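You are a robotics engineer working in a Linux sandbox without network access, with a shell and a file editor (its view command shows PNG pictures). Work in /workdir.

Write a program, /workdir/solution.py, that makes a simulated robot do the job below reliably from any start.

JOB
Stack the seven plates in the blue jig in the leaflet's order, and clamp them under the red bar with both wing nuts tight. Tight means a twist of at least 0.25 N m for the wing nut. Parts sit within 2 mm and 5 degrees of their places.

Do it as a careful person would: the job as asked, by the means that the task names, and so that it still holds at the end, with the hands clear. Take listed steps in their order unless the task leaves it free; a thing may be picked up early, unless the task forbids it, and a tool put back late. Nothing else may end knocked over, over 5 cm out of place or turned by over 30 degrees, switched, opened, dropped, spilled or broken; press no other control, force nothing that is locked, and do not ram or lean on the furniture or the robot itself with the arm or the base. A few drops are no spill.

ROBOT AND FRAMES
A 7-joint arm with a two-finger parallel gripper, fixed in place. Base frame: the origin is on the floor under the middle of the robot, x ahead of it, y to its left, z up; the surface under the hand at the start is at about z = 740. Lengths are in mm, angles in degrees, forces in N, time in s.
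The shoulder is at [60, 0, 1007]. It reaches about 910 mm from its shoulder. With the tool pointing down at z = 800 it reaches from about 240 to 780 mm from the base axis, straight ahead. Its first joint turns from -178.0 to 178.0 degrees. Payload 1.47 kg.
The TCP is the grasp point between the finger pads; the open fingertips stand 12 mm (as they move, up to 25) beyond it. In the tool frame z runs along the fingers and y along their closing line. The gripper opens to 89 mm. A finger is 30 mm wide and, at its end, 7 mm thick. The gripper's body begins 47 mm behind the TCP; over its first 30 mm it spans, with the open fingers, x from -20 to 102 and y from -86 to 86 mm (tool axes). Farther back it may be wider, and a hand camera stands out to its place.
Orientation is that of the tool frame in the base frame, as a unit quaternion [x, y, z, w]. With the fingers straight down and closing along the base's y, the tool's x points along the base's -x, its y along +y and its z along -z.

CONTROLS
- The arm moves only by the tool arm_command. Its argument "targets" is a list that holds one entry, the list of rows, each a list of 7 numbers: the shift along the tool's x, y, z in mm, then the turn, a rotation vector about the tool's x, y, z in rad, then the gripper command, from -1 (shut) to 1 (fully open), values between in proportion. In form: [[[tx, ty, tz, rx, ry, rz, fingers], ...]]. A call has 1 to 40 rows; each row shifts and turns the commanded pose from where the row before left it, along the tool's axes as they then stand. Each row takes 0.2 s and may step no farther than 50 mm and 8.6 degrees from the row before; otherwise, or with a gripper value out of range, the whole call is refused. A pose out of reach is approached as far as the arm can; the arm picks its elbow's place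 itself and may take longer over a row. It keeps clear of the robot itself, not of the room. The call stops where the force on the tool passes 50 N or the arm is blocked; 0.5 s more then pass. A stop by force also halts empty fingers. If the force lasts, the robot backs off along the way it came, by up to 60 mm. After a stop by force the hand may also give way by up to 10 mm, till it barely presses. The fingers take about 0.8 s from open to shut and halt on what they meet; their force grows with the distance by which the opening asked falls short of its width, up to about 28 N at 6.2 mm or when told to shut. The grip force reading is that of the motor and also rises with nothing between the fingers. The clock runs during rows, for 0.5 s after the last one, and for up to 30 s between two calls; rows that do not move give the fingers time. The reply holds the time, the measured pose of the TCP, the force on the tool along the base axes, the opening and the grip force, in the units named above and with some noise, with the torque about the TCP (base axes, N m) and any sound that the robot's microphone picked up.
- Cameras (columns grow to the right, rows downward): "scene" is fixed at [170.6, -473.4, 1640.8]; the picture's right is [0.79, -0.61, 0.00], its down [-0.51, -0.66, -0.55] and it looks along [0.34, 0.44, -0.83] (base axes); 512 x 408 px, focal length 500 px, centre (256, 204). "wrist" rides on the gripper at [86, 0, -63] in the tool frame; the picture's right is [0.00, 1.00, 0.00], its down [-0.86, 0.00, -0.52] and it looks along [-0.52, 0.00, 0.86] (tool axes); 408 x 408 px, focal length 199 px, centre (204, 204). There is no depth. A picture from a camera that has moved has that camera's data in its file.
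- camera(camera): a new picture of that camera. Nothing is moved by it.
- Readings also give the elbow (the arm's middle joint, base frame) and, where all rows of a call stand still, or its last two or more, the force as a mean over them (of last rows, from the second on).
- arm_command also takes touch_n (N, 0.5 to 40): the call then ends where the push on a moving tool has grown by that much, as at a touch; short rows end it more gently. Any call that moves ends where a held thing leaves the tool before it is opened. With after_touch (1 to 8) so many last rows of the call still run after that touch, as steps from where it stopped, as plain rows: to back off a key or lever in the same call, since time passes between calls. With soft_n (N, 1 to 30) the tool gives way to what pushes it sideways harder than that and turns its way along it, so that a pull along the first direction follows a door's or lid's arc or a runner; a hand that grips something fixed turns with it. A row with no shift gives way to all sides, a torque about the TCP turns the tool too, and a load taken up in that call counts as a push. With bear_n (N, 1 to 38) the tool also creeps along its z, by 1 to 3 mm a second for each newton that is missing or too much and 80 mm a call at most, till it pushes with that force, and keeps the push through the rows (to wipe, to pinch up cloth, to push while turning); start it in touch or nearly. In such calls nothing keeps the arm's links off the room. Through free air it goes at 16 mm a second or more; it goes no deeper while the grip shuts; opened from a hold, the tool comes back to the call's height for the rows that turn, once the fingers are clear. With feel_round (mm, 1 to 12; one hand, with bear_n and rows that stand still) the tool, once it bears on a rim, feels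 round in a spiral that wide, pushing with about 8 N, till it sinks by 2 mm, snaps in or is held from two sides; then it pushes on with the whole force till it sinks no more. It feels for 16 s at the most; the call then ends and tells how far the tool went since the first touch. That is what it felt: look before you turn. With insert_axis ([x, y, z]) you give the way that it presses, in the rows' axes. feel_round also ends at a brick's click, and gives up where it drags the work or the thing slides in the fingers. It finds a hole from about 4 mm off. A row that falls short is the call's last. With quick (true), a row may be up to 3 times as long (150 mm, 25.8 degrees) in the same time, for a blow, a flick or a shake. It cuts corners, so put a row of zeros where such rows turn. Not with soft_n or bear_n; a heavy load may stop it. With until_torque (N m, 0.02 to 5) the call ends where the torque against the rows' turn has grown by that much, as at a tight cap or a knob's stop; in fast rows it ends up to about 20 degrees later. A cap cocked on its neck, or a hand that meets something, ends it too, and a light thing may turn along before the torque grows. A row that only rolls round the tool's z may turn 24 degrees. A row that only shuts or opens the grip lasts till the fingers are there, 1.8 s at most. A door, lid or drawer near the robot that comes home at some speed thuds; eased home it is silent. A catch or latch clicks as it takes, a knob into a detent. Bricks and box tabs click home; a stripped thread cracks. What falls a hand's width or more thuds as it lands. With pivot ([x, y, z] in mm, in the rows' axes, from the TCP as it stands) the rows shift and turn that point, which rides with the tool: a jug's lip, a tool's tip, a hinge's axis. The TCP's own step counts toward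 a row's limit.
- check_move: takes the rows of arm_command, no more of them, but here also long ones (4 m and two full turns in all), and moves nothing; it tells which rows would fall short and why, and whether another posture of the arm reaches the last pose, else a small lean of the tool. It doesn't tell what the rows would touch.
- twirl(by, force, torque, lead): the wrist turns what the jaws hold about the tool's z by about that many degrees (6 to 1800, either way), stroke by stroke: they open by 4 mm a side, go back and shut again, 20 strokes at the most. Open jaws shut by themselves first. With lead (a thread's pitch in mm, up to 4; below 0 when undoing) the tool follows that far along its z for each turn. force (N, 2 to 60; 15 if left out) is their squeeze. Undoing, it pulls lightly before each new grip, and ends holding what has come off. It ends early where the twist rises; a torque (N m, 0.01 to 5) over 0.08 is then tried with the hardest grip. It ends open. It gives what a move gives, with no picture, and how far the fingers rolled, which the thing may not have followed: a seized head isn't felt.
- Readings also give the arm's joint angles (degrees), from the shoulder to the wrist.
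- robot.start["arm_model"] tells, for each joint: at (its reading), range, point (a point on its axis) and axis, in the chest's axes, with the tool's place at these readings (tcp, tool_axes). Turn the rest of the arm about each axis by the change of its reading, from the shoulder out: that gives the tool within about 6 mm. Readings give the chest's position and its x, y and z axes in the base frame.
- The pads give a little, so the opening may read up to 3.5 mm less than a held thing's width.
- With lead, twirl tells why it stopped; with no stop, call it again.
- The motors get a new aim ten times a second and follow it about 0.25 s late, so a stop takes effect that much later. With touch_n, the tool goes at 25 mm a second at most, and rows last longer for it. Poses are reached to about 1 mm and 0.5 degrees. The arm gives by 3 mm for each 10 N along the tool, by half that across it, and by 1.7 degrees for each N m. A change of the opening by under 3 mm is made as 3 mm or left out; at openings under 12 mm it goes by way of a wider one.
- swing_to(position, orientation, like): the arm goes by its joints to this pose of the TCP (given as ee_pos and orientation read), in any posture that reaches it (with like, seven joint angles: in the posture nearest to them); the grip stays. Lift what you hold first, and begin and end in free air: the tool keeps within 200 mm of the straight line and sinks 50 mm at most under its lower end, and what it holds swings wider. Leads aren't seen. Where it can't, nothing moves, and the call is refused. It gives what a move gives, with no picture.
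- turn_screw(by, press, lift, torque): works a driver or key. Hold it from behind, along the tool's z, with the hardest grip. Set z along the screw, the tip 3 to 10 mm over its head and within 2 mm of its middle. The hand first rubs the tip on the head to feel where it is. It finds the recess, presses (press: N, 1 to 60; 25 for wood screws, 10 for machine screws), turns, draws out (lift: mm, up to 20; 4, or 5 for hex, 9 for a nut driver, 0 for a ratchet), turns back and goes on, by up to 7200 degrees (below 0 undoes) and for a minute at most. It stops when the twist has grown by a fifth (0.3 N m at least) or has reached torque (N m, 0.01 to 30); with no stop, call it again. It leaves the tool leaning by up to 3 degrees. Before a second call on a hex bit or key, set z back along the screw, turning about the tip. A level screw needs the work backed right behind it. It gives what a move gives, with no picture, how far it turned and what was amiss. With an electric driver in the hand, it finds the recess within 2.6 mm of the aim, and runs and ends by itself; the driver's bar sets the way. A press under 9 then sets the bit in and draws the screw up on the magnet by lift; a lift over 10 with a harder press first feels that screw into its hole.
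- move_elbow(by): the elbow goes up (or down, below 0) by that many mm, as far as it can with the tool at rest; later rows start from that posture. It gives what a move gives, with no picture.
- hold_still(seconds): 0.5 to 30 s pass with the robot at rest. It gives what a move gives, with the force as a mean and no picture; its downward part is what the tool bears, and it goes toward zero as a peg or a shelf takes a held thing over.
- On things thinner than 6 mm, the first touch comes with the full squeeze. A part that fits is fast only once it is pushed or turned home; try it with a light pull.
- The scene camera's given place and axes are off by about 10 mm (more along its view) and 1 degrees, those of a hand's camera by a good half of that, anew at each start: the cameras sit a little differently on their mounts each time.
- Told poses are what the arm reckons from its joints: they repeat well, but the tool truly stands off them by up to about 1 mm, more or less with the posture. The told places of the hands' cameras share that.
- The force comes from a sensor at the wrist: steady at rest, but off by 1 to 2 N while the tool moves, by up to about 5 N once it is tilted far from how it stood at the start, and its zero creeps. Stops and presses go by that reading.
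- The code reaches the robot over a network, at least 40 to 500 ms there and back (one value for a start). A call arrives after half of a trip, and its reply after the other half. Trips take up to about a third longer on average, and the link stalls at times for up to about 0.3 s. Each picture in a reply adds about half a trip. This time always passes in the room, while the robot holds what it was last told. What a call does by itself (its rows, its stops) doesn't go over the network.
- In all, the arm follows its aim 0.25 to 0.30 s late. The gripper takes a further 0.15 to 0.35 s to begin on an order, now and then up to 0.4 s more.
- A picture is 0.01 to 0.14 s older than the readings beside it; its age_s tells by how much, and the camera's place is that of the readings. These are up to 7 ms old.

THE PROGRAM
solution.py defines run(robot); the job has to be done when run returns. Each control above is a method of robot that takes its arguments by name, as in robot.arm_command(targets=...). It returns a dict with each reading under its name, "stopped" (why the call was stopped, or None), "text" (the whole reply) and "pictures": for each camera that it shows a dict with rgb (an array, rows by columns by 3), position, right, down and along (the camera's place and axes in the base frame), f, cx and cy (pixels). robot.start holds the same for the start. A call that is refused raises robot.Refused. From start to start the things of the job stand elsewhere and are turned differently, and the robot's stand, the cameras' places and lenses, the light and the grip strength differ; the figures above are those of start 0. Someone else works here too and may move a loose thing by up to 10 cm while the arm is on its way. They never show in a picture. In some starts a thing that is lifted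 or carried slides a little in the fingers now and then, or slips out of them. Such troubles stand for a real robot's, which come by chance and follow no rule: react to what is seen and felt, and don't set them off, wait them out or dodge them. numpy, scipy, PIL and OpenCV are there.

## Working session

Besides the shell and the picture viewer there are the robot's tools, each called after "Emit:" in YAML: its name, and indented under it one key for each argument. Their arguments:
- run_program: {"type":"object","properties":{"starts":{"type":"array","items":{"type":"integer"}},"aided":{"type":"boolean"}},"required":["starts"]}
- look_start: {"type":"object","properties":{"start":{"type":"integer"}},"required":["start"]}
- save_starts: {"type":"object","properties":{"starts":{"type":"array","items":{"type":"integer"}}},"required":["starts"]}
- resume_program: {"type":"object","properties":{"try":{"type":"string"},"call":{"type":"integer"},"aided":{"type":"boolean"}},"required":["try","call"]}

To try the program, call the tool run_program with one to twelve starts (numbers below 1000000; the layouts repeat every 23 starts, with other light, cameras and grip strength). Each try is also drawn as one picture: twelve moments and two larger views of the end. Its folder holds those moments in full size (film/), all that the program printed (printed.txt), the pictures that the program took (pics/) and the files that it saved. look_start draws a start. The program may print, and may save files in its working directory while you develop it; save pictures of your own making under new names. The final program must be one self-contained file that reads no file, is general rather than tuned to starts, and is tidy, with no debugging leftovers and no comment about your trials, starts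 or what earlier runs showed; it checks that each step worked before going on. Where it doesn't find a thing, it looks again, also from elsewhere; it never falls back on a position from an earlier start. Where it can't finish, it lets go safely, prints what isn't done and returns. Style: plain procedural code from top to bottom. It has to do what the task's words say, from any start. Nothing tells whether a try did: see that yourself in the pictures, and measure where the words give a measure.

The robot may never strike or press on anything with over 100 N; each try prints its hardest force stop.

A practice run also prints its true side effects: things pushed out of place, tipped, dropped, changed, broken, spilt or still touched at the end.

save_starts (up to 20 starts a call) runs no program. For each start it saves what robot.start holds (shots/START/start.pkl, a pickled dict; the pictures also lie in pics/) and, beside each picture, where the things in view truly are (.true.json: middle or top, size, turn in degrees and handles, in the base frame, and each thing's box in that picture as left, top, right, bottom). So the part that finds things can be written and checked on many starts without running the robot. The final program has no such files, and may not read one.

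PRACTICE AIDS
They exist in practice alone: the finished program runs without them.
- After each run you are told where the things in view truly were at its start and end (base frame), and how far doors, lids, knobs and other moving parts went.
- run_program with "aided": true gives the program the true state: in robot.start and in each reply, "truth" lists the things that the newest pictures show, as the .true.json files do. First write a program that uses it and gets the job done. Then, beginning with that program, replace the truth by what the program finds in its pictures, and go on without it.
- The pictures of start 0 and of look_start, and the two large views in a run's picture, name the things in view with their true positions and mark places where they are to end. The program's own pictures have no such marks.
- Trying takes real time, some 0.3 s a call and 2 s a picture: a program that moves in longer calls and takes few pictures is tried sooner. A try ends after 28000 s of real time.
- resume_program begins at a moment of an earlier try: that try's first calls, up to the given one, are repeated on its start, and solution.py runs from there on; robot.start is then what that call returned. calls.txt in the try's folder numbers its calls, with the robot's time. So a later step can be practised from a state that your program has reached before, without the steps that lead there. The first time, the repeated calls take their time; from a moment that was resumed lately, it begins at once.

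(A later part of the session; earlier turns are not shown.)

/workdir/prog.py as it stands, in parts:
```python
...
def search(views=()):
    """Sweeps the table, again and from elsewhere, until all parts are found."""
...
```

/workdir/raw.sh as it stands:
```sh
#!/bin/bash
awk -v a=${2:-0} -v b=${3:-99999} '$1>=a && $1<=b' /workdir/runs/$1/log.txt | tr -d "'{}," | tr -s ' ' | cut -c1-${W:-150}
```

Emit:
run_program:
  starts: [48,50,51,52,53,55,56,57,58,59,60,61]

```text
start 48: the program ran to its end; ended at 831 s after 444 calls; force stops 0; side effects: none; picture: runs/016_start48/film.png
truly, at the start (base frame, mm): thick black plate middle [657.0, 290.0, 758.0], turned 2.0 degrees; copper plate middle [634.0, -186.0, 756.0], turned -12.0 degrees; bright plate middle [653.0, 410.0, 756.0], turned 2.0 degrees; blued plate middle [609.0, -303.0, 757.0], turned -12.0 degrees; bright plate middle [659.0, 230.0, 756.0], turned 2.0 degrees; copper plate middle [655.0, 350.0, 756.0], turned 2.0 degrees; thick black plate middle [621.0, -245.0, 758.0], turned -12.0 degrees; clamp bar middle [596.0, -362.0, 759.0], turned -12.0 degrees; wing nut middle [557.0, 216.0, 750.0], turned 95.0 degrees; wing nut middle [523.0, -58.0, 750.0], turned -112.0 degrees
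truly, at the end (base frame, mm): thick black plate middle [655.0, 11.0, 801.0], turned 90.0 degrees; clamp bar middle [609.0, -238.0, 766.0], turned 14.0 degrees; wing nut middle [557.0, 216.0, 750.0], turned 95.0 degrees; wing nut middle [523.0, -58.0, 750.0], turned -112.0 degrees; plate rest middle [656.0, 320.0, 747.0], turned -88.0 degrees; leaflet middle [878.0, 112.0, 873.0], turned -83.0 degrees
372 lower_in a move was cut short
477 pick no red bar was found
591 pick no red bar was found
705 pick no red bar was found
817 pick no red bar was found
Stopped, because no red bar was found. Not done: fitting a red bar, fitting a wing nut, fitting a wing nut, tightening the nuts.
end 831 real 817

start 50: the program ran to its end; ended at 699 s after 439 calls; force stops 0; side effects: none; picture: runs/016_start50/film.png
truly, at the start (base frame, mm): thick black plate middle [604.0, 141.0, 758.0], turned 23.0 degrees; copper plate middle [463.0, -345.0, 756.0], turned 32.0 degrees; bright plate middle [557.0, 251.0, 756.0], turned 23.0 degrees; blued plate middle [526.0, -446.0, 757.0], turned 32.0 degrees; bright plate middle [627.0, 86.0, 756.0], turned 23.0 degrees; copper plate middle [581.0, 196.0, 756.0], turned 23.0 degrees; thick black plate middle [494.0, -396.0, 758.0], turned 32.0 degrees; clamp bar middle [558.0, -497.0, 759.0], turned 32.0 degrees; wing nut middle [444.0, -212.0, 750.0], turned 76.0 degrees; wing nut middle [756.0, -144.0, 750.0], turned -137.0 degrees
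truly, at the end (base frame, mm): thick black plate middle [605.0, -140.0, 801.0], turned 90.0 degrees; thick black plate middle [605.0, -140.0, 768.0], turned 90.0 degrees; clamp bar middle [605.0, -140.0, 811.0], turned 90.0 degrees; wing nut middle [605.0, -216.0, 826.0], turned -79.0 degrees; wing nut middle [605.0, -64.0, 826.0], turned -75.0 degrees; plate rest middle [510.0, -421.0, 747.0], turned -58.0 degrees; leaflet middle [903.0, -215.0, 873.0], turned -88.0 degrees; plate rest middle [592.0, 168.0, 747.0], turned -67.0 degrees
end 699 real 720

start 51: the program ran to its end; ended at 854 s after 438 calls; force stops 0; side effects: none; picture: runs/016_start51/film.png
truly, at the start (base frame, mm): thick black plate middle [534.0, 151.0, 758.0], turned -10.0 degrees; copper plate middle [627.0, -248.0, 756.0], turned -4.0 degrees; bright plate middle [555.0, 269.0, 756.0], turned -10.0 degrees; blued plate middle [620.0, -368.0, 757.0], turned -4.0 degrees; bright plate middle [523.0, 92.0, 756.0], turned -10.0 degrees; copper plate middle [544.0, 210.0, 756.0], turned -10.0 degrees; thick black plate middle [623.0, -308.0, 758.0], turned -4.0 degrees; clamp bar middle [616.0, -428.0, 759.0], turned -4.0 degrees; wing nut middle [721.0, -44.0, 750.0], turned 145.0 degrees; wing nut middle [643.0, 27.0, 750.0], turned -38.0 degrees; plate rest middle [539.0, 181.0, 747.0], turned -100.0 degrees
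truly, at the end (base frame, mm): thick black plate middle [605.0, -89.0, 801.0], turned 90.0 degrees; blued plate middle [605.0, -89.0, 785.0], turned 90.0 degrees; thick black plate middle [605.0, -89.0, 768.0], turned 90.0 degrees; clamp bar middle [605.0, -89.0, 811.0], turned 90.0 degrees; wing nut middle [605.0, -166.0, 826.0], turned -67.0 degrees; wing nut middle [605.0, -14.0, 826.0], turned 125.0 degrees; plate rest middle [622.0, -338.0, 747.0], turned -94.0 degrees; leaflet middle [930.0, -18.0, 873.0], turned -88.0 degrees; plate rest middle [539.0, 181.0, 747.0], turned -100.0 degrees
end 853 real 796

start 52: the program ran to its end; ended at 440 s after 251 calls; force stops 0; side effects: billet nut is still touched; picture: runs/016_start52/film.png
truly, at the start (base frame, mm): thick black plate middle [669.0, 27.0, 758.0], turned -15.0 degrees; copper plate middle [703.0, -306.0, 756.0], turned -26.0 degrees; bright plate middle [699.0, 143.0, 756.0], turned -15.0 degrees; blued plate middle [651.0, -414.0, 757.0], turned -26.0 degrees; bright plate middle [654.0, -31.0, 756.0], turned -15.0 degrees; copper plate middle [684.0, 85.0, 756.0], turned -15.0 degrees; thick black plate middle [677.0, -360.0, 758.0], turned -26.0 degrees; clamp bar middle [624.0, -468.0, 759.0], turned -26.0 degrees; wing nut middle [477.0, 38.0, 750.0], turned 4.0 degrees; wing nut middle [430.0, -328.0, 750.0], turned 140.0 degrees
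truly, at the end (base frame, mm): thick black plate middle [605.0, -190.0, 801.0], turned 90.0 degrees; copper plate middle [605.0, -190.0, 775.0], turned 90.0 degrees; bright plate middle [605.0, -190.0, 790.0], turned 90.0 degrees; blued plate middle [605.0, -190.0, 785.0], turned 90.0 degrees; bright plate middle [605.0, -190.0, 779.0], turned 90.0 degrees; copper plate middle [605.0, -190.0, 795.0], turned 90.0 degrees; thick black plate middle [605.0, -190.0, 768.0], turned 90.0 degrees; clamp bar middle [605.0, -189.0, 811.0], turned 90.0 degrees; wing nut middle [449.0, -133.0, 1054.0], turned 89.0 degrees; wing nut middle [605.0, -114.0, 833.0], turned 103.0 degrees; plate rest middle [676.0, 56.0, 747.0], turned -105.0 degrees
431 start_nut the wing nut does not go onto its stud
Stopped, because it found no way there; nothing moved. Not done: fitting a wing nut, tightening the nuts.
end 440 real 487

start 53: the program ran to its end; ended at 850 s after 458 calls; force stops 0; side effects: none; picture: runs/016_start53/film.png
truly, at the start (base frame, mm): thick black plate middle [683.0, 187.0, 758.0], turned -9.0 degrees; copper plate middle [721.0, -247.0, 756.0], turned -18.0 degrees; bright plate middle [702.0, 306.0, 756.0], turned -9.0 degrees; blued plate middle [683.0, -361.0, 757.0], turned -18.0 degrees; bright plate middle [674.0, 128.0, 756.0], turned -9.0 degrees; copper plate middle [693.0, 247.0, 756.0], turned -9.0 degrees; thick black plate middle [702.0, -304.0, 758.0], turned -18.0 degrees; clamp bar middle [664.0, -418.0, 759.0], turned -18.0 degrees; wing nut middle [546.0, 167.0, 750.0], turned -54.0 degrees; wing nut middle [518.0, 49.0, 750.0], turned -90.0 degrees; plate rest middle [688.0, 217.0, 747.0], turned -99.0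 degrees
truly, at the end (base frame, mm): thick black plate middle [655.0, -90.0, 801.0], turned 90.0 degrees; clamp bar middle [655.0, -90.0, 811.0], turned 90.0 degrees; wing nut middle [655.0, -166.0, 826.0], turned 118.0 degrees; wing nut middle [655.0, -14.0, 826.0], turned -44.0 degrees; leaflet middle [937.0, 19.0, 873.0], turned -77.0 degrees; plate rest middle [688.0, 217.0, 747.0], turned -99.0 degrees; plate rest middle [692.0, -332.0, 747.0], turned -108.0 degrees
413 pick the wing nut is not where it was
end 850 real 834

start 55: the program ran to its end; ended at 971 s after 533 calls; force stops 0; side effects: none; picture: runs/016_start55/film.png
truly, at the start (base frame, mm): thick black plate middle [717.0, 144.0, 758.0], turned 4.0 degrees; copper plate middle [650.0, -292.0, 756.0], turned 9.0 degrees; bright plate middle [709.0, 264.0, 756.0], turned 4.0 degrees; blued plate middle [668.0, -411.0, 757.0], turned 9.0 degrees; bright plate middle [721.0, 84.0, 756.0], turned 4.0 degrees; copper plate middle [713.0, 204.0, 756.0], turned 4.0 degrees; thick black plate middle [659.0, -352.0, 758.0], turned 9.0 degrees; clamp bar middle [677.0, -470.0, 759.0], turned 9.0 degrees; wing nut middle [605.0, 108.0, 750.0], turned 156.0 degrees; wing nut middle [604.0, -94.0, 750.0], turned -31.0 degrees
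truly, at the end (base frame, mm): thick black plate middle [705.0, -89.0, 768.0], turned 90.0 degrees; thick black plate middle [705.0, -90.0, 800.0], turned 90.0 degrees; clamp bar middle [705.0, -89.0, 810.0], turned 90.0 degrees; wing nut middle [705.0, -166.0, 825.0], turned 35.0 degrees; wing nut middle [705.0, -14.0, 826.0], turned -34.0 degrees; leaflet middle [930.0, -60.0, 873.0], turned -83.0 degrees; plate rest middle [715.0, 174.0, 747.0], turned -86.0 degrees; plate rest middle [664.0, -381.0, 747.0], turned -81.0 degrees
875 tighten the arm does not reach that far
end 971 real 938

start 56: the program ran to its end; ended at 835 s after 461 calls; force stops 0; side effects: none; picture: runs/016_start56/film.png
truly, at the start (base frame, mm): thick black plate middle [579.0, 209.0, 758.0], turned 2.0 degrees; copper plate middle [554.0, -184.0, 756.0], turned 19.0 degrees; bright plate middle [573.0, 329.0, 756.0], turned 2.0 degrees; blued plate middle [593.0, -297.0, 757.0], turned 19.0 degrees; bright plate middle [581.0, 149.0, 756.0], turned 2.0 degrees; copper plate middle [576.0, 269.0, 756.0], turned 2.0 degrees; thick black plate middle [574.0, -241.0, 758.0], turned 19.0 degrees; clamp bar middle [613.0, -354.0, 759.0], turned 19.0 degrees; wing nut middle [542.0, -41.0, 750.0], turned 72.0 degrees; wing nut middle [471.0, -429.0, 750.0], turned 105.0 degrees; plate rest middle [584.0, -269.0, 747.0], turned -71.0 degrees
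truly, at the end (base frame, mm): thick black plate middle [655.0, -39.0, 801.0], turned 90.0 degrees; copper plate middle [655.0, -39.0, 775.0], turned 90.0 degrees; bright plate middle [655.0, -39.0, 790.0], turned 90.0 degrees; blued plate middle [655.0, -40.0, 785.0], turned 90.0 degrees; bright plate middle [655.0, -40.0, 779.0], turned 90.0 degrees; copper plate middle [655.0, -40.0, 795.0], turned 90.0 degrees; thick black plate middle [655.0, -39.0, 768.0], turned 90.0 degrees; clamp bar middle [656.0, -40.0, 811.0], turned 90.0 degrees; wing nut middle [655.0, 36.0, 826.0], turned -12.0 degrees; wing nut middle [655.0, -116.0, 826.0], turned -105.0 degrees; leaflet middle [865.0, -111.0, 873.0], turned -86.0 degrees; plate rest middle [584.0, -269.0, 747.0], turned -71.0 degrees; plate rest middle [577.0, 239.0, 747.0], turned -88.0 degrees
end 834 real 784

start 57: the program ran to its end; ended at 764 s after 467 calls; force stops 0; side effects: none; picture: runs/016_start57/film.png
truly, at the start (base frame, mm): thick black plate middle [718.0, 227.0, 758.0], turned 33.0 degrees; copper plate middle [714.0, -155.0, 756.0], turned 16.0 degrees; bright plate middle [653.0, 328.0, 756.0], turned 33.0 degrees; blued plate middle [747.0, -270.0, 757.0], turned 16.0 degrees; bright plate middle [751.0, 177.0, 756.0], turned 33.0 degrees; copper plate middle [686.0, 278.0, 756.0], turned 33.0 degrees; thick black plate middle [731.0, -212.0, 758.0], turned 16.0 degrees; clamp bar middle [764.0, -328.0, 759.0], turned 16.0 degrees; wing nut middle [376.0, 47.0, 750.0], turned -45.0 degrees; wing nut middle [492.0, 32.0, 750.0], turned 85.0 degrees; plate rest middle [739.0, -241.0, 747.0], turned -74.0 degrees
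truly, at the end (base frame, mm): thick black plate middle [655.0, 10.0, 768.0], turned 90.0 degrees; copper plate middle [655.0, 10.0, 774.0], turned 90.0 degrees; bright plate middle [655.0, 10.0, 790.0], turned 90.0 degrees; blued plate middle [655.0, 10.0, 784.0], turned 90.0 degrees; bright plate middle [655.0, 10.0, 779.0], turned 90.0 degrees; copper plate middle [655.0, 10.0, 794.0], turned 90.0 degrees; thick black plate middle [655.0, 10.0, 800.0], turned 90.0 degrees; clamp bar middle [655.0, 9.0, 810.0], turned 90.0 degrees; wing nut middle [655.0, -66.0, 825.0], turned -62.0 degrees; wing nut middle [655.0, 86.0, 826.0], turned -147.0 degrees; plate rest middle [702.0, 252.0, 747.0], turned -57.0 degrees; leaflet middle [939.0, 52.0, 873.0], turned -84.0 degrees; plate rest middle [739.0, -241.0, 747.0], turned -74.0 degrees
end 764 real 811

start 58: the program ran to its end; ended at 935 s after 547 calls; force stops 0; side effects: none; picture: runs/016_start58/film.png
truly, at the start (base frame, mm): thick black plate middle [608.0, 137.0, 758.0], turned -2.0 degrees; copper plate middle [537.0, -289.0, 756.0], turned -36.0 degrees; bright plate middle [612.0, 257.0, 756.0], turned -2.0 degrees; blued plate middle [466.0, -386.0, 757.0], turned -36.0 degrees; bright plate middle [605.0, 77.0, 756.0], turned -2.0 degrees; copper plate middle [610.0, 197.0, 756.0], turned -2.0 degrees; thick black plate middle [502.0, -338.0, 758.0], turned -36.0 degrees; clamp bar middle [431.0, -435.0, 759.0], turned -36.0 degrees; wing nut middle [517.0, -25.0, 750.0], turned 174.0 degrees; wing nut middle [702.0, 69.0, 750.0], turned -45.0 degrees; plate rest middle [484.0, -362.0, 747.0], turned -126.0 degrees; plate rest middle [609.0, 167.0, 747.0], turned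 -92.0 degrees
truly, at the end (base frame, mm): thick black plate middle [605.0, -90.0, 768.0], turned 90.0 degrees; copper plate middle [605.0, -90.0, 774.0], turned 90.0 degrees; bright plate middle [605.0, -90.0, 790.0], turned 90.0 degrees; blued plate middle [605.0, -90.0, 784.0], turned 90.0 degrees; bright plate middle [605.0, -90.0, 779.0], turned 90.0 degrees; copper plate middle [605.0, -90.0, 794.0], turned 90.0 degrees; thick black plate middle [605.0, -90.0, 800.0], turned 90.0 degrees; clamp bar middle [605.0, -91.0, 810.0], turned 90.0 degrees; wing nut middle [605.0, -14.0, 826.0], turned -67.0 degrees; wing nut middle [605.0, -166.0, 825.0], turned -127.0 degrees; plate rest middle [484.0, -362.0, 747.0], turned -126.0 degrees; leaflet middle [870.0, -18.0, 873.0], turned -92.0 degrees; plate rest middle [609.0, 167.0, 747.0], turned -92.0 degrees
end 935 real 934

start 59: the program ran to its end; ended at 1256 s after 766 calls; force stops 0; side effects: none; picture: runs/016_start59/film.png
truly, at the start (base frame, mm): thick black plate middle [591.0, 226.0, 758.0], turned 27.0 degrees; copper plate middle [575.0, -244.0, 756.0], turned -7.0 degrees; bright plate middle [537.0, 333.0, 756.0], turned 27.0 degrees; blued plate middle [560.0, -363.0, 757.0], turned -7.0 degrees; bright plate middle [618.0, 172.0, 756.0], turned 27.0 degrees; copper plate middle [564.0, 279.0, 756.0], turned 27.0 degrees; thick black plate middle [568.0, -304.0, 758.0], turned -7.0 degrees; clamp bar middle [553.0, -423.0, 759.0], turned -7.0 degrees; wing nut middle [645.0, 97.0, 750.0], turned -7.0 degrees; wing nut middle [508.0, -90.0, 750.0], turned 89.0 degrees; plate rest middle [577.0, 253.0, 747.0], turned -63.0 degrees
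truly, at the end (base frame, mm): thick black plate middle [605.0, -39.0, 768.0], turned 90.0 degrees; copper plate middle [605.0, -39.0, 774.0], turned 90.0 degrees; bright plate middle [605.0, -40.0, 790.0], turned 90.0 degrees; blued plate middle [605.0, -39.0, 784.0], turned 90.0 degrees; bright plate middle [605.0, -40.0, 779.0], turned 90.0 degrees; copper plate middle [605.0, -40.0, 794.0], turned 90.0 degrees; thick black plate middle [605.0, -39.0, 800.0], turned 90.0 degrees; clamp bar middle [605.0, -40.0, 810.0], turned 90.0 degrees; wing nut middle [605.0, 36.0, 825.0], turned -49.0 degrees; wing nut middle [605.0, -116.0, 825.0], turned -126.0 degrees; plate rest middle [564.0, -334.0, 747.0], turned -97.0 degrees; leaflet middle [877.0, -58.0, 873.0], turned -107.0 degrees; plate rest middle [577.0, 253.0, 747.0], turned -63.0 degrees
376 start_nut the wing nut has tipped in the fingers
486 start_nut the wing nut does not go onto its stud
566 start_nut the wing nut does not go onto its stud
686 start_nut the wing nut does not go onto its stud
769 start_nut the wing nut does not go onto its stud
end 1256 real 1217

start 60: the program ran to its end; ended at 928 s after 524 calls; force stops 0; side effects: none; picture: runs/016_start60/film.png
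truly, at the start (base frame, mm): thick black plate middle [594.0, 206.0, 758.0], turned 6.0 degrees; copper plate middle [502.0, -241.0, 756.0], turned 24.0 degrees; bright plate middle [581.0, 325.0, 756.0], turned 6.0 degrees; blued plate middle [550.0, -351.0, 757.0], turned 24.0 degrees; bright plate middle [601.0, 146.0, 756.0], turned 6.0 degrees; copper plate middle [588.0, 266.0, 756.0], turned 6.0 degrees; thick black plate middle [526.0, -296.0, 758.0], turned 24.0 degrees; clamp bar middle [574.0, -406.0, 759.0], turned 24.0 degrees; wing nut middle [411.0, 30.0, 750.0], turned 91.0 degrees; wing nut middle [502.0, 9.0, 750.0], turned 64.0 degrees; plate rest middle [591.0, 236.0, 747.0], turned -84.0 degrees
truly, at the end (base frame, mm): thick black plate middle [605.0, -39.0, 768.0], turned 90.0 degrees; copper plate middle [605.0, -39.0, 774.0], turned 90.0 degrees; bright plate middle [605.0, -40.0, 790.0], turned 90.0 degrees; blued plate middle [605.0, -39.0, 784.0], turned 90.0 degrees; bright plate middle [605.0, -40.0, 779.0], turned 90.0 degrees; copper plate middle [605.0, -39.0, 794.0], turned 90.0 degrees; thick black plate middle [605.0, -40.0, 800.0], turned 90.0 degrees; clamp bar middle [605.0, -39.0, 810.0], turned 90.0 degrees; wing nut middle [605.0, -116.0, 825.0], turned 50.0 degrees; wing nut middle [605.0, 36.0, 826.0], turned -50.0 degrees; plate rest middle [591.0, 236.0, 747.0], turned -84.0 degrees; leaflet middle [895.0, 88.0, 873.0], turned -101.0 degrees; plate rest middle [538.0, -323.0, 747.0], turned -66.0 degrees
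458 pick the wing nut is not where it was
end 928 real 881

start 61: the program ran to its end; ended at 989 s after 600 calls; force stops 0; side effects: none; picture: runs/016_start61/film.png
truly, at the start (base frame, mm): thick black plate middle [667.0, 233.0, 758.0], turned -12.0 degrees; copper plate middle [613.0, -211.0, 756.0], turned 26.0 degrees; bright plate middle [692.0, 350.0, 756.0], turned -12.0 degrees; blued plate middle [666.0, -319.0, 757.0], turned 26.0 degrees; bright plate middle [655.0, 174.0, 756.0], turned -12.0 degrees; copper plate middle [680.0, 292.0, 756.0], turned -12.0 degrees; thick black plate middle [639.0, -265.0, 758.0], turned 26.0 degrees; clamp bar middle [692.0, -372.0, 759.0], turned 26.0 degrees; wing nut middle [488.0, 388.0, 750.0], turned -114.0 degrees; wing nut middle [541.0, 125.0, 750.0], turned -103.0 degrees; plate rest middle [653.0, -292.0, 747.0], turned -64.0 degrees
truly, at the end (base frame, mm): thick black plate middle [655.0, 11.0, 768.0], turned 90.0 degrees; blued plate middle [655.0, 11.0, 784.0], turned 90.0 degrees; thick black plate middle [655.0, 11.0, 800.0], turned 90.0 degrees; clamp bar middle [655.0, 10.0, 810.0], turned 90.0 degrees; wing nut middle [655.0, -66.0, 825.0], turned -59.0 degrees; wing nut middle [655.0, 86.0, 825.0], turned 143.0 degrees; leaflet middle [884.0, 13.0, 873.0], turned -98.0 degrees; plate rest middle [653.0, -292.0, 747.0], turned -64.0 degrees; plate rest middle [674.0, 262.0, 747.0], turned -102.0 degrees
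387 pick a move was cut short
873 tighten the arm does not reach that far
end 989 real 977
```

```bash
cd /workdir; W=260 ./raw.sh 016_start48 345 380 | sed 's/ T \[[^]]*\]//'; echo; W=260 ./raw.sh 016_start52 400 441| sed 's/ T \[[^]]*\]//'
```

```text
 346.7 . 195 [654.2 9.7 834.7 -90.2 0.1] F [0.1 0.0 0.3] o 0.0 j3 -10 
 349.4 . 196 [654.6 9.9 830.4 -90.2 0.1] F [-0.2 0.0 0.8] o 0.0 j3 -9 stopped in row 10: the force on the tool changed by as much as was asked; the commanded po stopped in r:the force on the tool changed by as much as was asked; the commanded
 350.8 . 197 [653.6 10.1 880.3 -90.2 0.2] F [0.4 0.0 0.0] o 0.0 j3 -10 
 350.8 < probe 65.7 
 350.8 < stack None 
 350.8 > stack bar 66.0
 350.8 > pick bar
 350.8 > best_grasp name: bar pose: [595.0 -363.1 754.1 167.7 0.0]
 350.8 < best_grasp cost: 0.24 tool: [595.0 -363.1 780.1 167.7 0.0] width: 24 lean: 0 twist: 0.0 
 352.3 . 198 [653.7 10.1 880.2 -90.2 0.2] F [0.2 -0.1 -0.1] o 49.9 j3 -10 mean force:[0.21 -0.06 0.06]
 356.5 . 199 [596.0 -363.8 822.4 167.8 0.3] F [0.3 0.1 0.1] o 49.9 j3 -29 
 356.5 > check_place name: bar pose: [595.0 -363.1 754.1 167.7 0.0]
 356.5 * view 32 [596.2 -363.2 822.4 167.8 0.0]
 356.5 < check_place True [0.9]
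 356.5 > best_grasp name: bar pose: [595.7 -362.2 754.3 167.7 0.1]
 356.5 < best_grasp cost: 0.24 tool: [595.7 -362.3 780.2 167.7 0.1] width: 24 lean: 0 twist: 0.0 
 358.1 . 201 [595.3 -362.2 801.4 167.8 0.3] F [0.2 -0.2 0.1] o 49.9 j3 -28 
 359.2 . 202 [596.3 -362.8 797.1 167.3 0.5] F [0.1 0.1 0.1] o 49.9 j3 -28 
 360.4 . 203 [595.3 -362.1 794.7 167.8 0.3] F [0.2 -0.1 0.2] o 49.9 j3 -28 
 361.5 . 204 [596.4 -362.6 794.7 167.8 0.5] F [0.1 -0.1 0.3] o 49.9 j3 -28 
 362.7 . 205 [595.5 -361.8 794.7 167.8 0.3] F [0.1 -0.1 0.2] o 49.9 j3 -28 
 363.9 . 206 [595.6 -362.0 793.5 167.3 0.5] F [0.1 -0.2 -0.1] o 49.9 j3 -28 
 366.0 . 207 [596.3 -362.6 780.4 167.8 0.5] F [0.3 -0.3 0.2] o 49.9 j3 -27 
 368.1 . 208 [596.1 -362.5 780.5 167.8 0.3] F [0.8 -0.6 0.5] o 24.0 j3 -27 mean force:[0.61 -0.49 0.38]
 369.9 . 209 [595.6 -362.9 805.5 167.8 0.2] F [0.0 -0.1 -3.2] o 24.0 j3 -30 
 369.9 < pick None name: bar pose: [-0.4 0.0 26.2 0.1 0.2]
 369.9 > lower_in 66.0 92.7
 372.2 . 210 [621.3 -200.9 879.6 -147.8 0.3] F [0.0 -0.4 0.3] o 0.0 j3 -22 stopped in row 8: the held thing left the tool; the commanded pose is now the measured one heard:thud stopped in r:the held thing left the tool; the commanded pose i
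 372.2 ! lower_in a move was cut short
 372.2 ! stack a move was cut short
 372.2 > recover
 374.0 . 211 [621.5 -200.8 879.7 -147.8 0.2] F [-0.1 -0.3 0.2] o 53.5 j3 -22 mean force:[0.02 -0.14 0.22]
 374.0 > sweep 0
 375.5 . 212 [621.5 -200.8 879.6 -147.8 0.2] F [0.0 -0.2 0.4] o 88.3 j3 -22 mean force:[-0.01 -0.15 0.27]
 379.7 . 213 [468.9 330.7 949.2 -179.9 24.6] F [-0.1 -0.1 0.1] o 88.3 j3 10 mean force:[-0.12 0.23 0.25]
 379.7 * view 33 [468.8 330.3 949.1 -180.0 24.6]

 404.2 . 225 [477.6 39.0 809.3 -86.4 0.2] F [0.2 -0.2 0.1] o 54.3 j3 -21 
 404.2 > check_place name: nut pose: [476.9 39.2 740.0 3.5 0.0]
 404.2 * view 36 [477.4 39.4 809.3 -86.4 0.6]
 404.2 < check_place True [0.61]
 404.2 > best_grasp name: nut pose: [476.6 38.4 739.6 4.3 0.0]
 404.2 < best_grasp cost: 0.99 tool: [476.6 38.4 766.3 -85.7 0.0] width: 42 lean: 0 twist: 0.0 
 405.5 . 227 [476.2 38.5 794.8 -85.9 0.2] F [0.3 -0.1 -0.2] o 54.3 j3 -25 
 406.6 . 228 [476.9 38.5 790.2 -85.8 0.2] F [0.3 0.0 0.0] o 54.3 j3 -25 
 409.2 . 229 [477.2 37.9 766.0 -85.8 0.1] F [0.4 -0.5 0.1] o 54.3 j3 -23 
 411.0 . 230 [477.2 37.9 766.2 -85.8 0.1] F [0.4 -0.6 0.1] o 41.4 j3 -23 mean force:[0.34 -0.53 0.14]
 412.6 . 231 [476.8 37.7 791.4 -85.8 0.1] F [0.3 0.2 -0.3] o 41.4 j3 -24 
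 412.6 < pick None name: nut pose: [0.6 0.0 26.6 -90.1 0.1]
 415.9 . 232 [605.8 -265.4 872.4 -70.9 0.1] F [0.3 0.0 -0.3] o 41.4 j3 -30 
 415.9 > check_hold
 415.9 * view 37 [605.9 -264.9 872.2 -70.9 0.7]
 415.9 < check_hold None ([3.4 -0.3 -29.6 90.0 0.3] [0.63])
 417.3 . 234 [604.3 -262.7 870.8 -70.9 0.4] F [0.3 0.0 -0.2] o 41.4 j3 -30 
 418.3 . 235 [603.1 -262.0 866.4 -70.9 0.2] F [0.2 -0.1 -0.3] o 41.4 j3 -30 
 419.4 . 236 [604.1 -262.7 865.2 -71.4 0.2] F [0.0 -0.2 -0.5] o 41.4 j3 -30 
 420.4 . 237 [604.1 -262.4 865.0 -70.9 0.4] F [0.2 -0.3 -0.5] o 41.4 j3 -30 
 422.9 . 238 [603.6 -262.0 858.0 -70.9 0.5] F [0.0 -0.5 0.4] o 41.4 j3 -30 stopped in row 9: the force on the tool changed by as much as was asked; the commanded pos stopped in r:the force on the tool changed by as much as was asked; the co
 428.8 . 239 [601.8 -265.8 857.6 -1.0 0.2] F [-0.4 0.3 5.2] o 41.4 j3 -68 
 430.8 . 240 [600.6 -265.6 873.5 -1.0 0.5] F [0.2 -0.3 -0.8] o 41.4 j3 -68 
 430.8 ! start_nut the wing nut does not go onto its stud
 430.8 > recover
 431.9 . 241 [600.7 -265.5 875.6 -1.0 0.5] F [0.4 0.0 -0.7] o 41.4 j3 -68 
 431.9 > set_aside
 431.9 > unwind
 434.5 . 242 [448.9 -133.5 1069.0 -1.0 0.6] F [0.2 -0.1 -0.3] o 41.4 j3 -119 
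 434.5 > recover
 435.7 . 243 [449.2 -133.6 1069.1 -1.0 0.6] F [0.3 -0.2 -0.3] o 41.4 j3 -119 mean force:[0.24 -0.21 -0.38]
 435.7 > set_aside
 435.7 > unwind
 435.7 > recover
 437.1 . 244 [449.2 -133.6 1069.1 -1.0 0.6] F [0.2 -0.2 -0.4] o 41.4 j3 -119 mean force:[0.23 -0.21 -0.36]
 437.1 > set_aside
 437.1 > unwind
 437.1 > recover
 438.5 . 245 [449.2 -133.6 1069.1 -1.0 0.6] F [0.1 -0.3 -0.4] o 41.4 j3 -119 mean force:[0.26 -0.23 -0.37]
 438.5 > set_aside
 438.5 > unwind
 439.9 . 246 [449.2 -133.6 1069.1 -1.0 0.6] F [0.2 -0.2 -0.5] o 41.4 j3 -119 mean force:[0.25 -0.23 -0.36]
 439.9 > set_aside
 439.9 > unwind
```

View /workdir/runs/016_start48/film.png

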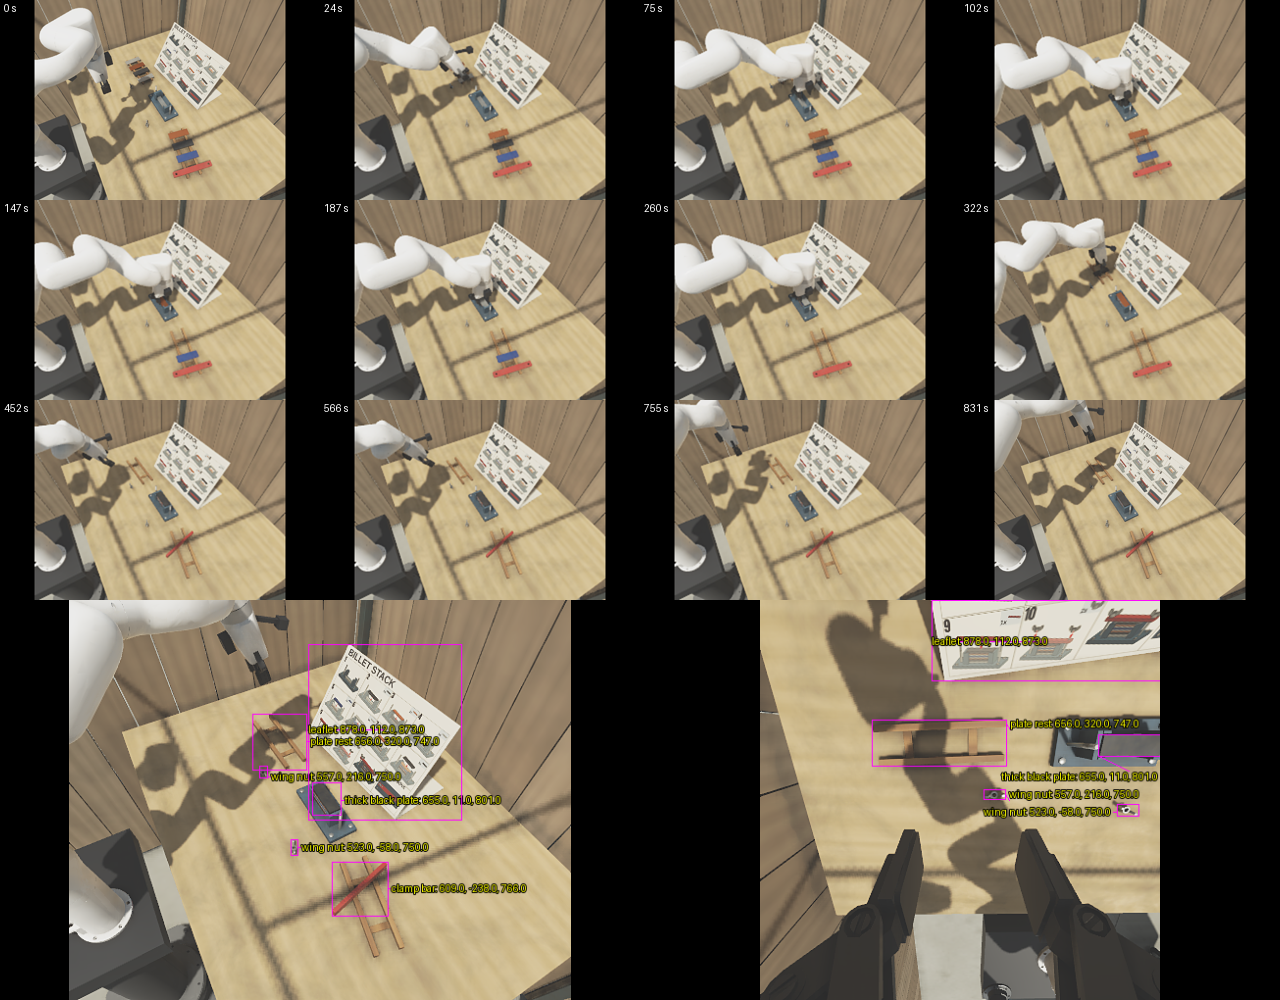

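```bash
cd /workdir && for d in 50 51 52 53 55 56 57 58 59 60 61; do python3 - $d <<'E'
import sys,re
d=sys.argv[1]; L=open(f'/workdir/runs/016_start{d}/log.txt').read().split('\n')
on=False; s=''
for i,l in enumerate(L):
    if '> start_nut' in l: on=True
    if '> run_down' in l: break
    if on and '< check_hold' in l:
        h=[float(x) for x in re.findall(r'-?\d+\.\d+',l.split('None')[1])]
        rows=[]
        for m in L[i+1:i+12]:
            if ' . ' not in m: rows.append(m.split(None,1)[1][:60]); break
            rows.append(m)
        z=[(float(re.findall(r'-?\d+\.\d+',m)[3])+h[2]-740,re.search(r'F \[.*?\]',m).group(), re.search(r' o (\S+)',m).group(1)) for m in rows[:-1]]
        print(d,l.split()[0],h,' | '.join(f'{a:.1f} {b} {c}' for a,b,c in z[-3:]),rows[-1])
    if '< nut_on' in l: print('     ',l.split('nut_on')[1])
E
done | tr -d "',{}"
```

```text
50 353.6 [1.6 -0.3 -28.8 89.9 0.9 0.6] 90.0 F [0.1 -0.2 0.4] 41.5 | 79.6 F [2.1 -0.6 3.3] 41.5 | 79.6 F [0.2 0.2 -0.4] 54.2 < start_nut None 
50 391.3 [2.1 -0.1 -30.3 -90.1 0.5 0.68] 89.0 F [0.4 -0.8 -0.3] 41.5 | 78.7 F [2.9 -2.2 3.6] 41.5 | 78.6 F [0.1 0.0 -0.2] 54.2 < start_nut None 
       end: 1 height: 80.84 yaw: 107.76 [0.68]
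       end: -1 height: 81.52 yaw: 93.23 [0.68]
51 449.5 [2.0 0.2 -28.8 -89.6 0.3 0.62] 88.5 F [0.3 -0.1 0.7] 41.7 | 79.9 F [-1.8 -0.2 4.5] 41.7 | 79.8 F [-0.1 0.5 0.1] 54.3 < start_nut None 
51 490.2 [2.1 0.1 -28.0 -90.0 1.1 0.63] 89.0 F [1.4 0.0 0.2] 41.7 | 79.4 F [0.4 -0.4 4.8] 41.7 | 79.3 F [0.1 0.7 0.3] 54.3 < start_nut None 
       end: 1 height: 81.04 yaw: 113.58 [0.63]
       end: -1 height: 80.97 yaw: 98.37 [0.63]
52 382.9 [2.4 -0.4 -30.1 90.2 0.6 0.66] 89.3 F [-0.1 0.1 0.6] 41.4 | 85.1 F [2.7 0.0 0.7] 41.4 | 84.5 F [0.4 -0.5 0.1] 54.3 < start_nut None 
52 415.9 [3.4 -0.3 -29.6 90.0 0.3 0.63] 88.4 F [0.0 -0.5 0.4] 41.4 | 88.0 F [-0.4 0.3 5.2] 41.4 | 103.9 F [0.2 -0.3 -0.8] 41.4 ! start_nut the wing nut does not go onto its stud
53 468.4 [2.4 0.2 -28.8 90.0 0.5 0.63] 87.5 F [0.7 -0.4 -0.5] 41.7 | 79.9 F [4.8 -0.7 2.1] 41.7 | 79.8 F [-0.3 -0.2 0.5] 54.3 < start_nut None 
53 503.6 [2.7 0.2 -28.4 -90.0 0.7 0.66] 87.3 F [2.4 -2.9 -0.8] 41.7 | 79.7 F [1.3 -0.1 4.4] 41.7 | 79.6 F [-0.3 0.1 0.5] 54.3 < start_nut None 
       end: 1 height: 79.56 yaw: 113.89 [0.66]
       end: -1 height: 80.26 yaw: 99.53 [0.66]
55 416.7 [1.9 -0.3 -28.3 -90.2 0.9 0.65] 90.0 F [-0.1 -0.2 0.4] 41.4 | 79.6 F [2.4 -1.4 4.3] 41.4 | 79.5 F [-0.2 -0.5 0.0] 54.4 < start_nut None 
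55 451.8 [3.2 -0.3 -28.8 -90.0 2.1 0.69] 89.3 F [-0.4 -0.2 1.0] 41.4 | 78.9 F [6.4 -3.5 3.4] 41.4 | 78.8 F [0.0 -0.2 0.1] 54.4 < start_nut None 
       end: 1 height: 79.63 yaw: 113.56 [0.69]
       end: -1 height: 79.86 yaw: 99.53 [0.69]
56 436.7 [1.3 -0.0 -31.2 -89.9 0.5 0.69] 85.0 F [0.1 -0.6 0.3] 41.6 | 80.1 F [0.1 -1.0 3.5] 41.6 | 77.2 F [-0.1 -0.3 0.5] 53.7 < start_nut None 
56 480.1 [2.5 0.2 -31.5 -90.2 0.9 0.68] 89.3 F [-0.2 -0.2 1.1] 41.6 | 79.3 F [2.5 -2.6 3.3] 41.6 | 79.3 F [0.1 -0.3 0.5] 53.7 < start_nut None 
       end: 1 height: 79.93 yaw: 117.92 [0.68]
       end: -1 height: 79.73 yaw: 103.62 [0.68]
57 368.0 [2.3 0.1 -28.1 -90.0 0.4 0.68] 85.4 F [1.3 -0.6 0.1] 41.5 | 79.8 F [-0.5 -1.6 3.7] 41.5 | 79.8 F [0.2 -0.1 -0.1] 54.5 < start_nut None 
57 404.8 [1.1 0.0 -27.2 -90.3 0.6 0.57] 84.8 F [0.5 0.1 -0.6] 41.5 | 80.7 F [-2.4 0.4 4.8] 41.5 | 80.7 F [0.2 0.0 -0.1] 54.5 < start_nut None 
       end: 1 height: 81.37 yaw: 122.74 [0.57]
       end: -1 height: 81.05 yaw: 108.33 [0.57]
58 435.5 [2.2 -0.3 -29.3 -89.1 2.5 0.57] 87.4 F [2.3 -1.0 -1.0] 41.3 | 81.4 F [-0.1 -1.1 5.2] 41.3 | 81.3 F [-0.2 -0.1 -0.2] 53.9 < start_nut None 
58 471.0 [2.3 0.4 -32.1 -90.1 1.2 0.72] 88.3 F [0.0 -0.7 0.6] 41.6 | 79.6 F [-0.7 -1.7 5.5] 41.6 | 79.5 F [-0.1 0.1 0.2] 54.2 < start_nut None 
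       end: 1 height: 81.13 yaw: 112.85 [0.72]
       end: -1 height: 81.32 yaw: 97.36 [0.72]
59 376.0 [3.3 0.1 -30.3 -90.0 9.2 0.6]  ! start_nut the wing nut has tipped in the fingers
59 440.5 [3.0 0.2 -29.3 -89.5 0.1 0.53] 88.6 F [-0.1 0.6 0.3] 41.6 | 78.6 F [2.7 1.4 4.1] 41.6 | 78.5 F [-0.1 0.7 -0.2] 54.4 < start_nut None 
59 472.9 [4.1 0.1 -30.9 -89.8 0.3 0.64] 88.0 F [0.4 0.3 0.6] 41.6 | 88.3 F [-0.1 -0.8 4.9] 41.6 | 105.0 F [-0.1 0.4 0.0] 41.6 ! start_nut the wing nut does not go onto its stud
59 552.9 [4.8 0.1 -30.1 -90.3 0.2 0.64] 88.4 F [0.3 0.6 0.4] 41.6 | 88.2 F [0.0 0.4 4.5] 41.6 | 104.8 F [0.1 0.6 -0.2] 41.6 ! start_nut the wing nut does not go onto its stud
59 671.6 [4.2 0.1 -31.1 90.2 0.5 0.63] 88.4 F [-0.1 0.4 0.8] 41.6 | 88.2 F [0.1 0.3 5.4] 41.6 | 105.3 F [0.2 0.4 -0.2] 41.6 ! start_nut the wing nut does not go onto its stud
59 752.3 [3.8 0.0 -30.3 90.0 0.4 0.65] 88.3 F [-0.2 0.4 0.9] 41.6 | 88.8 F [-0.4 -0.3 4.9] 41.6 | 105.5 F [0.1 0.4 -0.4] 41.6 ! start_nut the wing nut does not go onto its stud
59 869.0 [4.4 -0.1 -29.8 89.8 0.6 0.65] 88.4 F [-0.5 0.8 1.1] 41.6 | 86.1 F [3.1 0.7 1.7] 41.6 | 84.5 F [0.4 0.8 0.4] 54.4 < start_nut None 
       end: 1 height: 83.02 yaw: 118.91 [0.65]
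       end: -1 height: 80.97 yaw: 102.45 [0.65]
60 432.8 [2.9 0.3 -28.5 89.9 0.2 0.67] 88.5 F [0.6 -1.2 0.1] 41.6 | 79.1 F [1.1 -1.8 4.0] 41.6 | 79.1 F [0.0 -0.4 0.0] 54.4 < start_nut None 
60 523.5 [2.2 0.3 -27.8 -90.1 0.3 0.67] 88.8 F [0.3 -0.8 0.3] 41.6 | 79.7 F [2.1 -1.6 2.7] 41.6 | 76.9 F [0.1 -0.3 -0.2] 54.4 < start_nut None 
       end: 1 height: 79.79 yaw: 118.37 [0.67]
       end: -1 height: 79.64 yaw: 102.45 [0.67]
61 447.7 [1.6 0.0 -28.1 89.7 0.6 0.69] 87.5 F [2.7 -1.7 -1.1] 41.5 | 80.4 F [0.7 -1.8 3.6] 41.5 | 80.2 F [-0.2 -0.4 0.1] 54.4 < start_nut None 
61 481.3 [1.9 -0.2 -27.7 -89.8 0.3 0.69] 85.5 F [0.8 -1.1 0.3] 41.5 | 80.0 F [-0.2 -1.8 4.7] 41.5 | 79.9 F [0.0 -0.5 0.1] 54.4 < start_nut None 
       end: 1 height: 80.31 yaw: 122.93 [0.69]
       end: -1 height: 81.11 yaw: 108.54 [0.69]
```

```bash
cd /workdir && f(){ W=330 ./raw.sh 016_start$1 $2 $3 | sed 's/ T \[[^]]*\]//; s/mean force:\[[^]]*\]//; s/stopped in r:.*//' ; echo; }; f 55 866 876; f 61 864 874; f 61 378 388; f 53 402 414; f 60 448 459; for s in 53 60 61; do grep "< take_stock" runs/016_start$s/log.txt | tr -d "'" | sed 's/.*(nut\(.*(nut\)/(nut\1/' | cut -c1-200; done
```

```text
 866.7 . 464 [704.8 -13.6 843.6 -34.3 0.1] F [-0.1 0.7 0.2] o 18.1 j3 13 
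 868.0 . 465 [704.8 -13.6 843.7 -34.3 0.1] F [0.3 0.9 0.1] o 18.1 j3 13 
 869.6 . 466 [704.9 -13.9 845.2 -44.3 0.0] F [-0.9 1.0 2.1] o 16.6 j3 11 
 871.1 . 467 [705.3 -14.3 845.8 -53.5 0.1] F [1.2 0.2 3.8] o 15.9 j3 10 
 872.3 . 468 [704.9 -13.8 845.7 -61.2 0.0] F [-2.0 -0.6 4.7] o 20.4 j3 8 
 875.0 . 469 [704.4 -13.4 845.5 -59.5 0.1] F [-0.2 -0.1 0.1] o 54.4 j3 9  out of reach:row 1 (row 1: the arm cant take that pose from this posture; short by 0.0 mm and 4.0 degrees)
 875.0 ! tighten the arm does not reach that far
 875.0 > recover
 875.0 < recover None 

 865.2 . 507 [655.1 86.0 840.9 -36.7 0.1] F [-1.3 -1.3 0.4] o 18.7 j3 2 
 866.4 . 508 [655.1 86.0 840.9 -36.7 0.1] F [-1.4 -1.8 0.2] o 18.7 j3 2 
 867.7 . 509 [655.2 85.8 842.5 -46.7 0.3] F [-4.1 -2.3 2.9] o 18.0 j3 0 
 869.0 . 510 [655.3 85.6 843.3 -56.5 0.1] F [-3.1 -3.0 4.5] o 16.7 j3 -1 
 870.4 . 511 [655.6 85.5 843.2 -64.4 0.1] F [0.2 -3.8 2.8] o 20.4 j3 -2 
 872.8 . 512 [655.6 85.5 843.1 -62.9 0.3] F [-0.5 -0.6 0.2] o 54.1 j3 -2  out of reach:row 1 (row 1: the arm cant take that pose from this posture; short by 0.0 mm and 4.0 degrees)
 872.8 ! tighten the arm does not reach that far
 872.8 > recover
 872.8 < recover None 

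 379.0 . 222 [541.8 124.2 790.8 -13.0 0.2] F [0.1 -0.4 0.2] o 56.1 j3 12 
 380.1 . 223 [540.9 124.9 790.1 -13.0 0.4] F [0.0 -0.5 0.5] o 56.1 j3 11 
 382.9 . 224 [540.6 125.2 765.2 -13.0 0.1] F [0.0 -0.4 0.3] o 56.1 j3 11 
 385.0 . 225 [540.5 125.1 765.4 -13.0 0.1] F [-0.1 -0.5 0.4] o 41.5 j3 11 
 387.0 . 226 [540.1 124.9 790.6 -13.0 0.1] F [0.2 -0.5 0.3] o 22.4 j3 12 stopped in row 5: the held thing left the tool; the commanded pose is now the measured one 
 387.0 ! pick a move was cut short
 387.0 ! start_nut a move was cut short
 387.0 > recover

 404.1 . 215 [655.0 -89.8 839.6 -89.7 0.2] F [-0.2 0.1 1.8] o 0.0 j3 14 stopped in row 10: the force on the tool changed by as much as was asked; the commanded po 
 405.5 . 216 [654.9 -89.3 889.7 -89.7 0.1] F [-0.5 -0.4 0.5] o 0.0 j3 14 
 405.5 < probe 74.9 
 405.5 < stack None 
 405.5 > start_nut 1
 405.5 > pick nut
 405.5 > best_grasp name: nut pose: [518.0 48.7 740.0 90.3 0.0]
 405.5 < best_grasp cost: 0.06 tool: [518.0 48.7 766.6 -179.7 0.0] width: 42 lean: 0 twist: 0.0 
 407.4 . 217 [654.9 -89.2 889.5 -89.7 0.1] F [-0.3 -0.3 0.6] o 56.0 j3 14 
 411.4 . 218 [517.7 48.7 808.2 -179.9 0.4] F [-0.4 -0.1 0.2] o 56.0 j3 9 
 411.4 > check_place name: nut pose: [518.0 48.7 740.0 90.3 0.0]
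 411.4 * view 34 [517.8 48.3 808.1 -179.9 0.0]
 411.4 < check_place False [0.0]
 413.3 . 220 [477.8 48.7 836.4 -179.5 0.5] F [-0.4 -0.3 0.3] o 56.0 j3 10 
 413.3 > check_place name: nut pose: [518.0 48.7 740.0 90.3 0.0]
 413.3 * view 35 [477.5 48.6 836.3 -179.5 0.0]
 413.3 < check_place False [0.0]
 413.3 ! pick the wing nut is not where it was
 413.3 ! start_nut the wing nut is not where it was
 413.3 > recover

 449.1 . 250 [604.2 36.1 847.6 28.4 0.5] F [0.0 -0.4 0.0] o 54.4 j3 -26 
 449.1 < start_nut None 
 449.1 > start_nut -1
 449.1 > pick nut
 449.1 > best_grasp name: nut pose: [411.0 30.3 740.0 91.3 0.0]
 449.1 < best_grasp cost: 0.04 tool: [411.0 30.3 766.7 -178.7 0.0] width: 42 lean: 0 twist: 0.0 
 450.1 . 251 [604.3 36.0 847.7 28.4 0.5] F [0.0 -0.2 0.0] o 54.4 j3 -26 
 455.8 . 252 [409.5 29.0 806.5 -178.2 0.3] F [-0.2 -0.1 0.0] o 54.4 j3 -23 
 455.8 > check_place name: nut pose: [411.0 30.3 740.0 91.3 0.0]
 455.8 * view 36 [409.3 29.0 806.4 -178.2 0.1]
 455.8 < check_place False [0.02]
 457.7 . 254 [371.2 29.5 837.1 -178.7 0.3] F [0.0 -0.3 0.1] o 54.4 j3 -23 
 457.7 > check_place name: nut pose: [411.0 30.3 740.0 91.3 0.0]
 457.7 * view 37 [371.1 29.4 837.0 -178.7 0.0]
 457.7 < check_place False [0.02]
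 457.7 ! pick the wing nut is not where it was
 457.7 ! start_nut the wing nut is not where it was
 457.7 > recover

(nut, [518.0, 48.7, 740.0, 90.3, 0.0]), (nut, [545.7, 167.4, 740.0, 126.6, 0.0])])
(nut, [593.3, 40.9, 740.0, 64.6, 0.0]), (nut, [545.8, 167.2, 740.0, 126.3, 0.0])])
(nut, [501.5, 9.2, 740.0, 64.8, 0.0]), (nut, [411.0, 30.3, 740.0, 91.3, 0.0])])
  489.8    < take_stock True ([804.0, 110.0, 740.0, -12.0, 0.0], [(nut, [313.7, 11.1, 740.0, 86.7, 0.0])])
(nut, [488.1, 388.2, 740.0, 65.7, 0.0]), (nut, [540.7, 124.7, 740.0, 76.5, 0.0])])
(nut, [488.2, 388.1, 740.0, 65.8, 0.0]), (nut, [540.1, 120.8, 740.0, 77.5, 0.0])])
```

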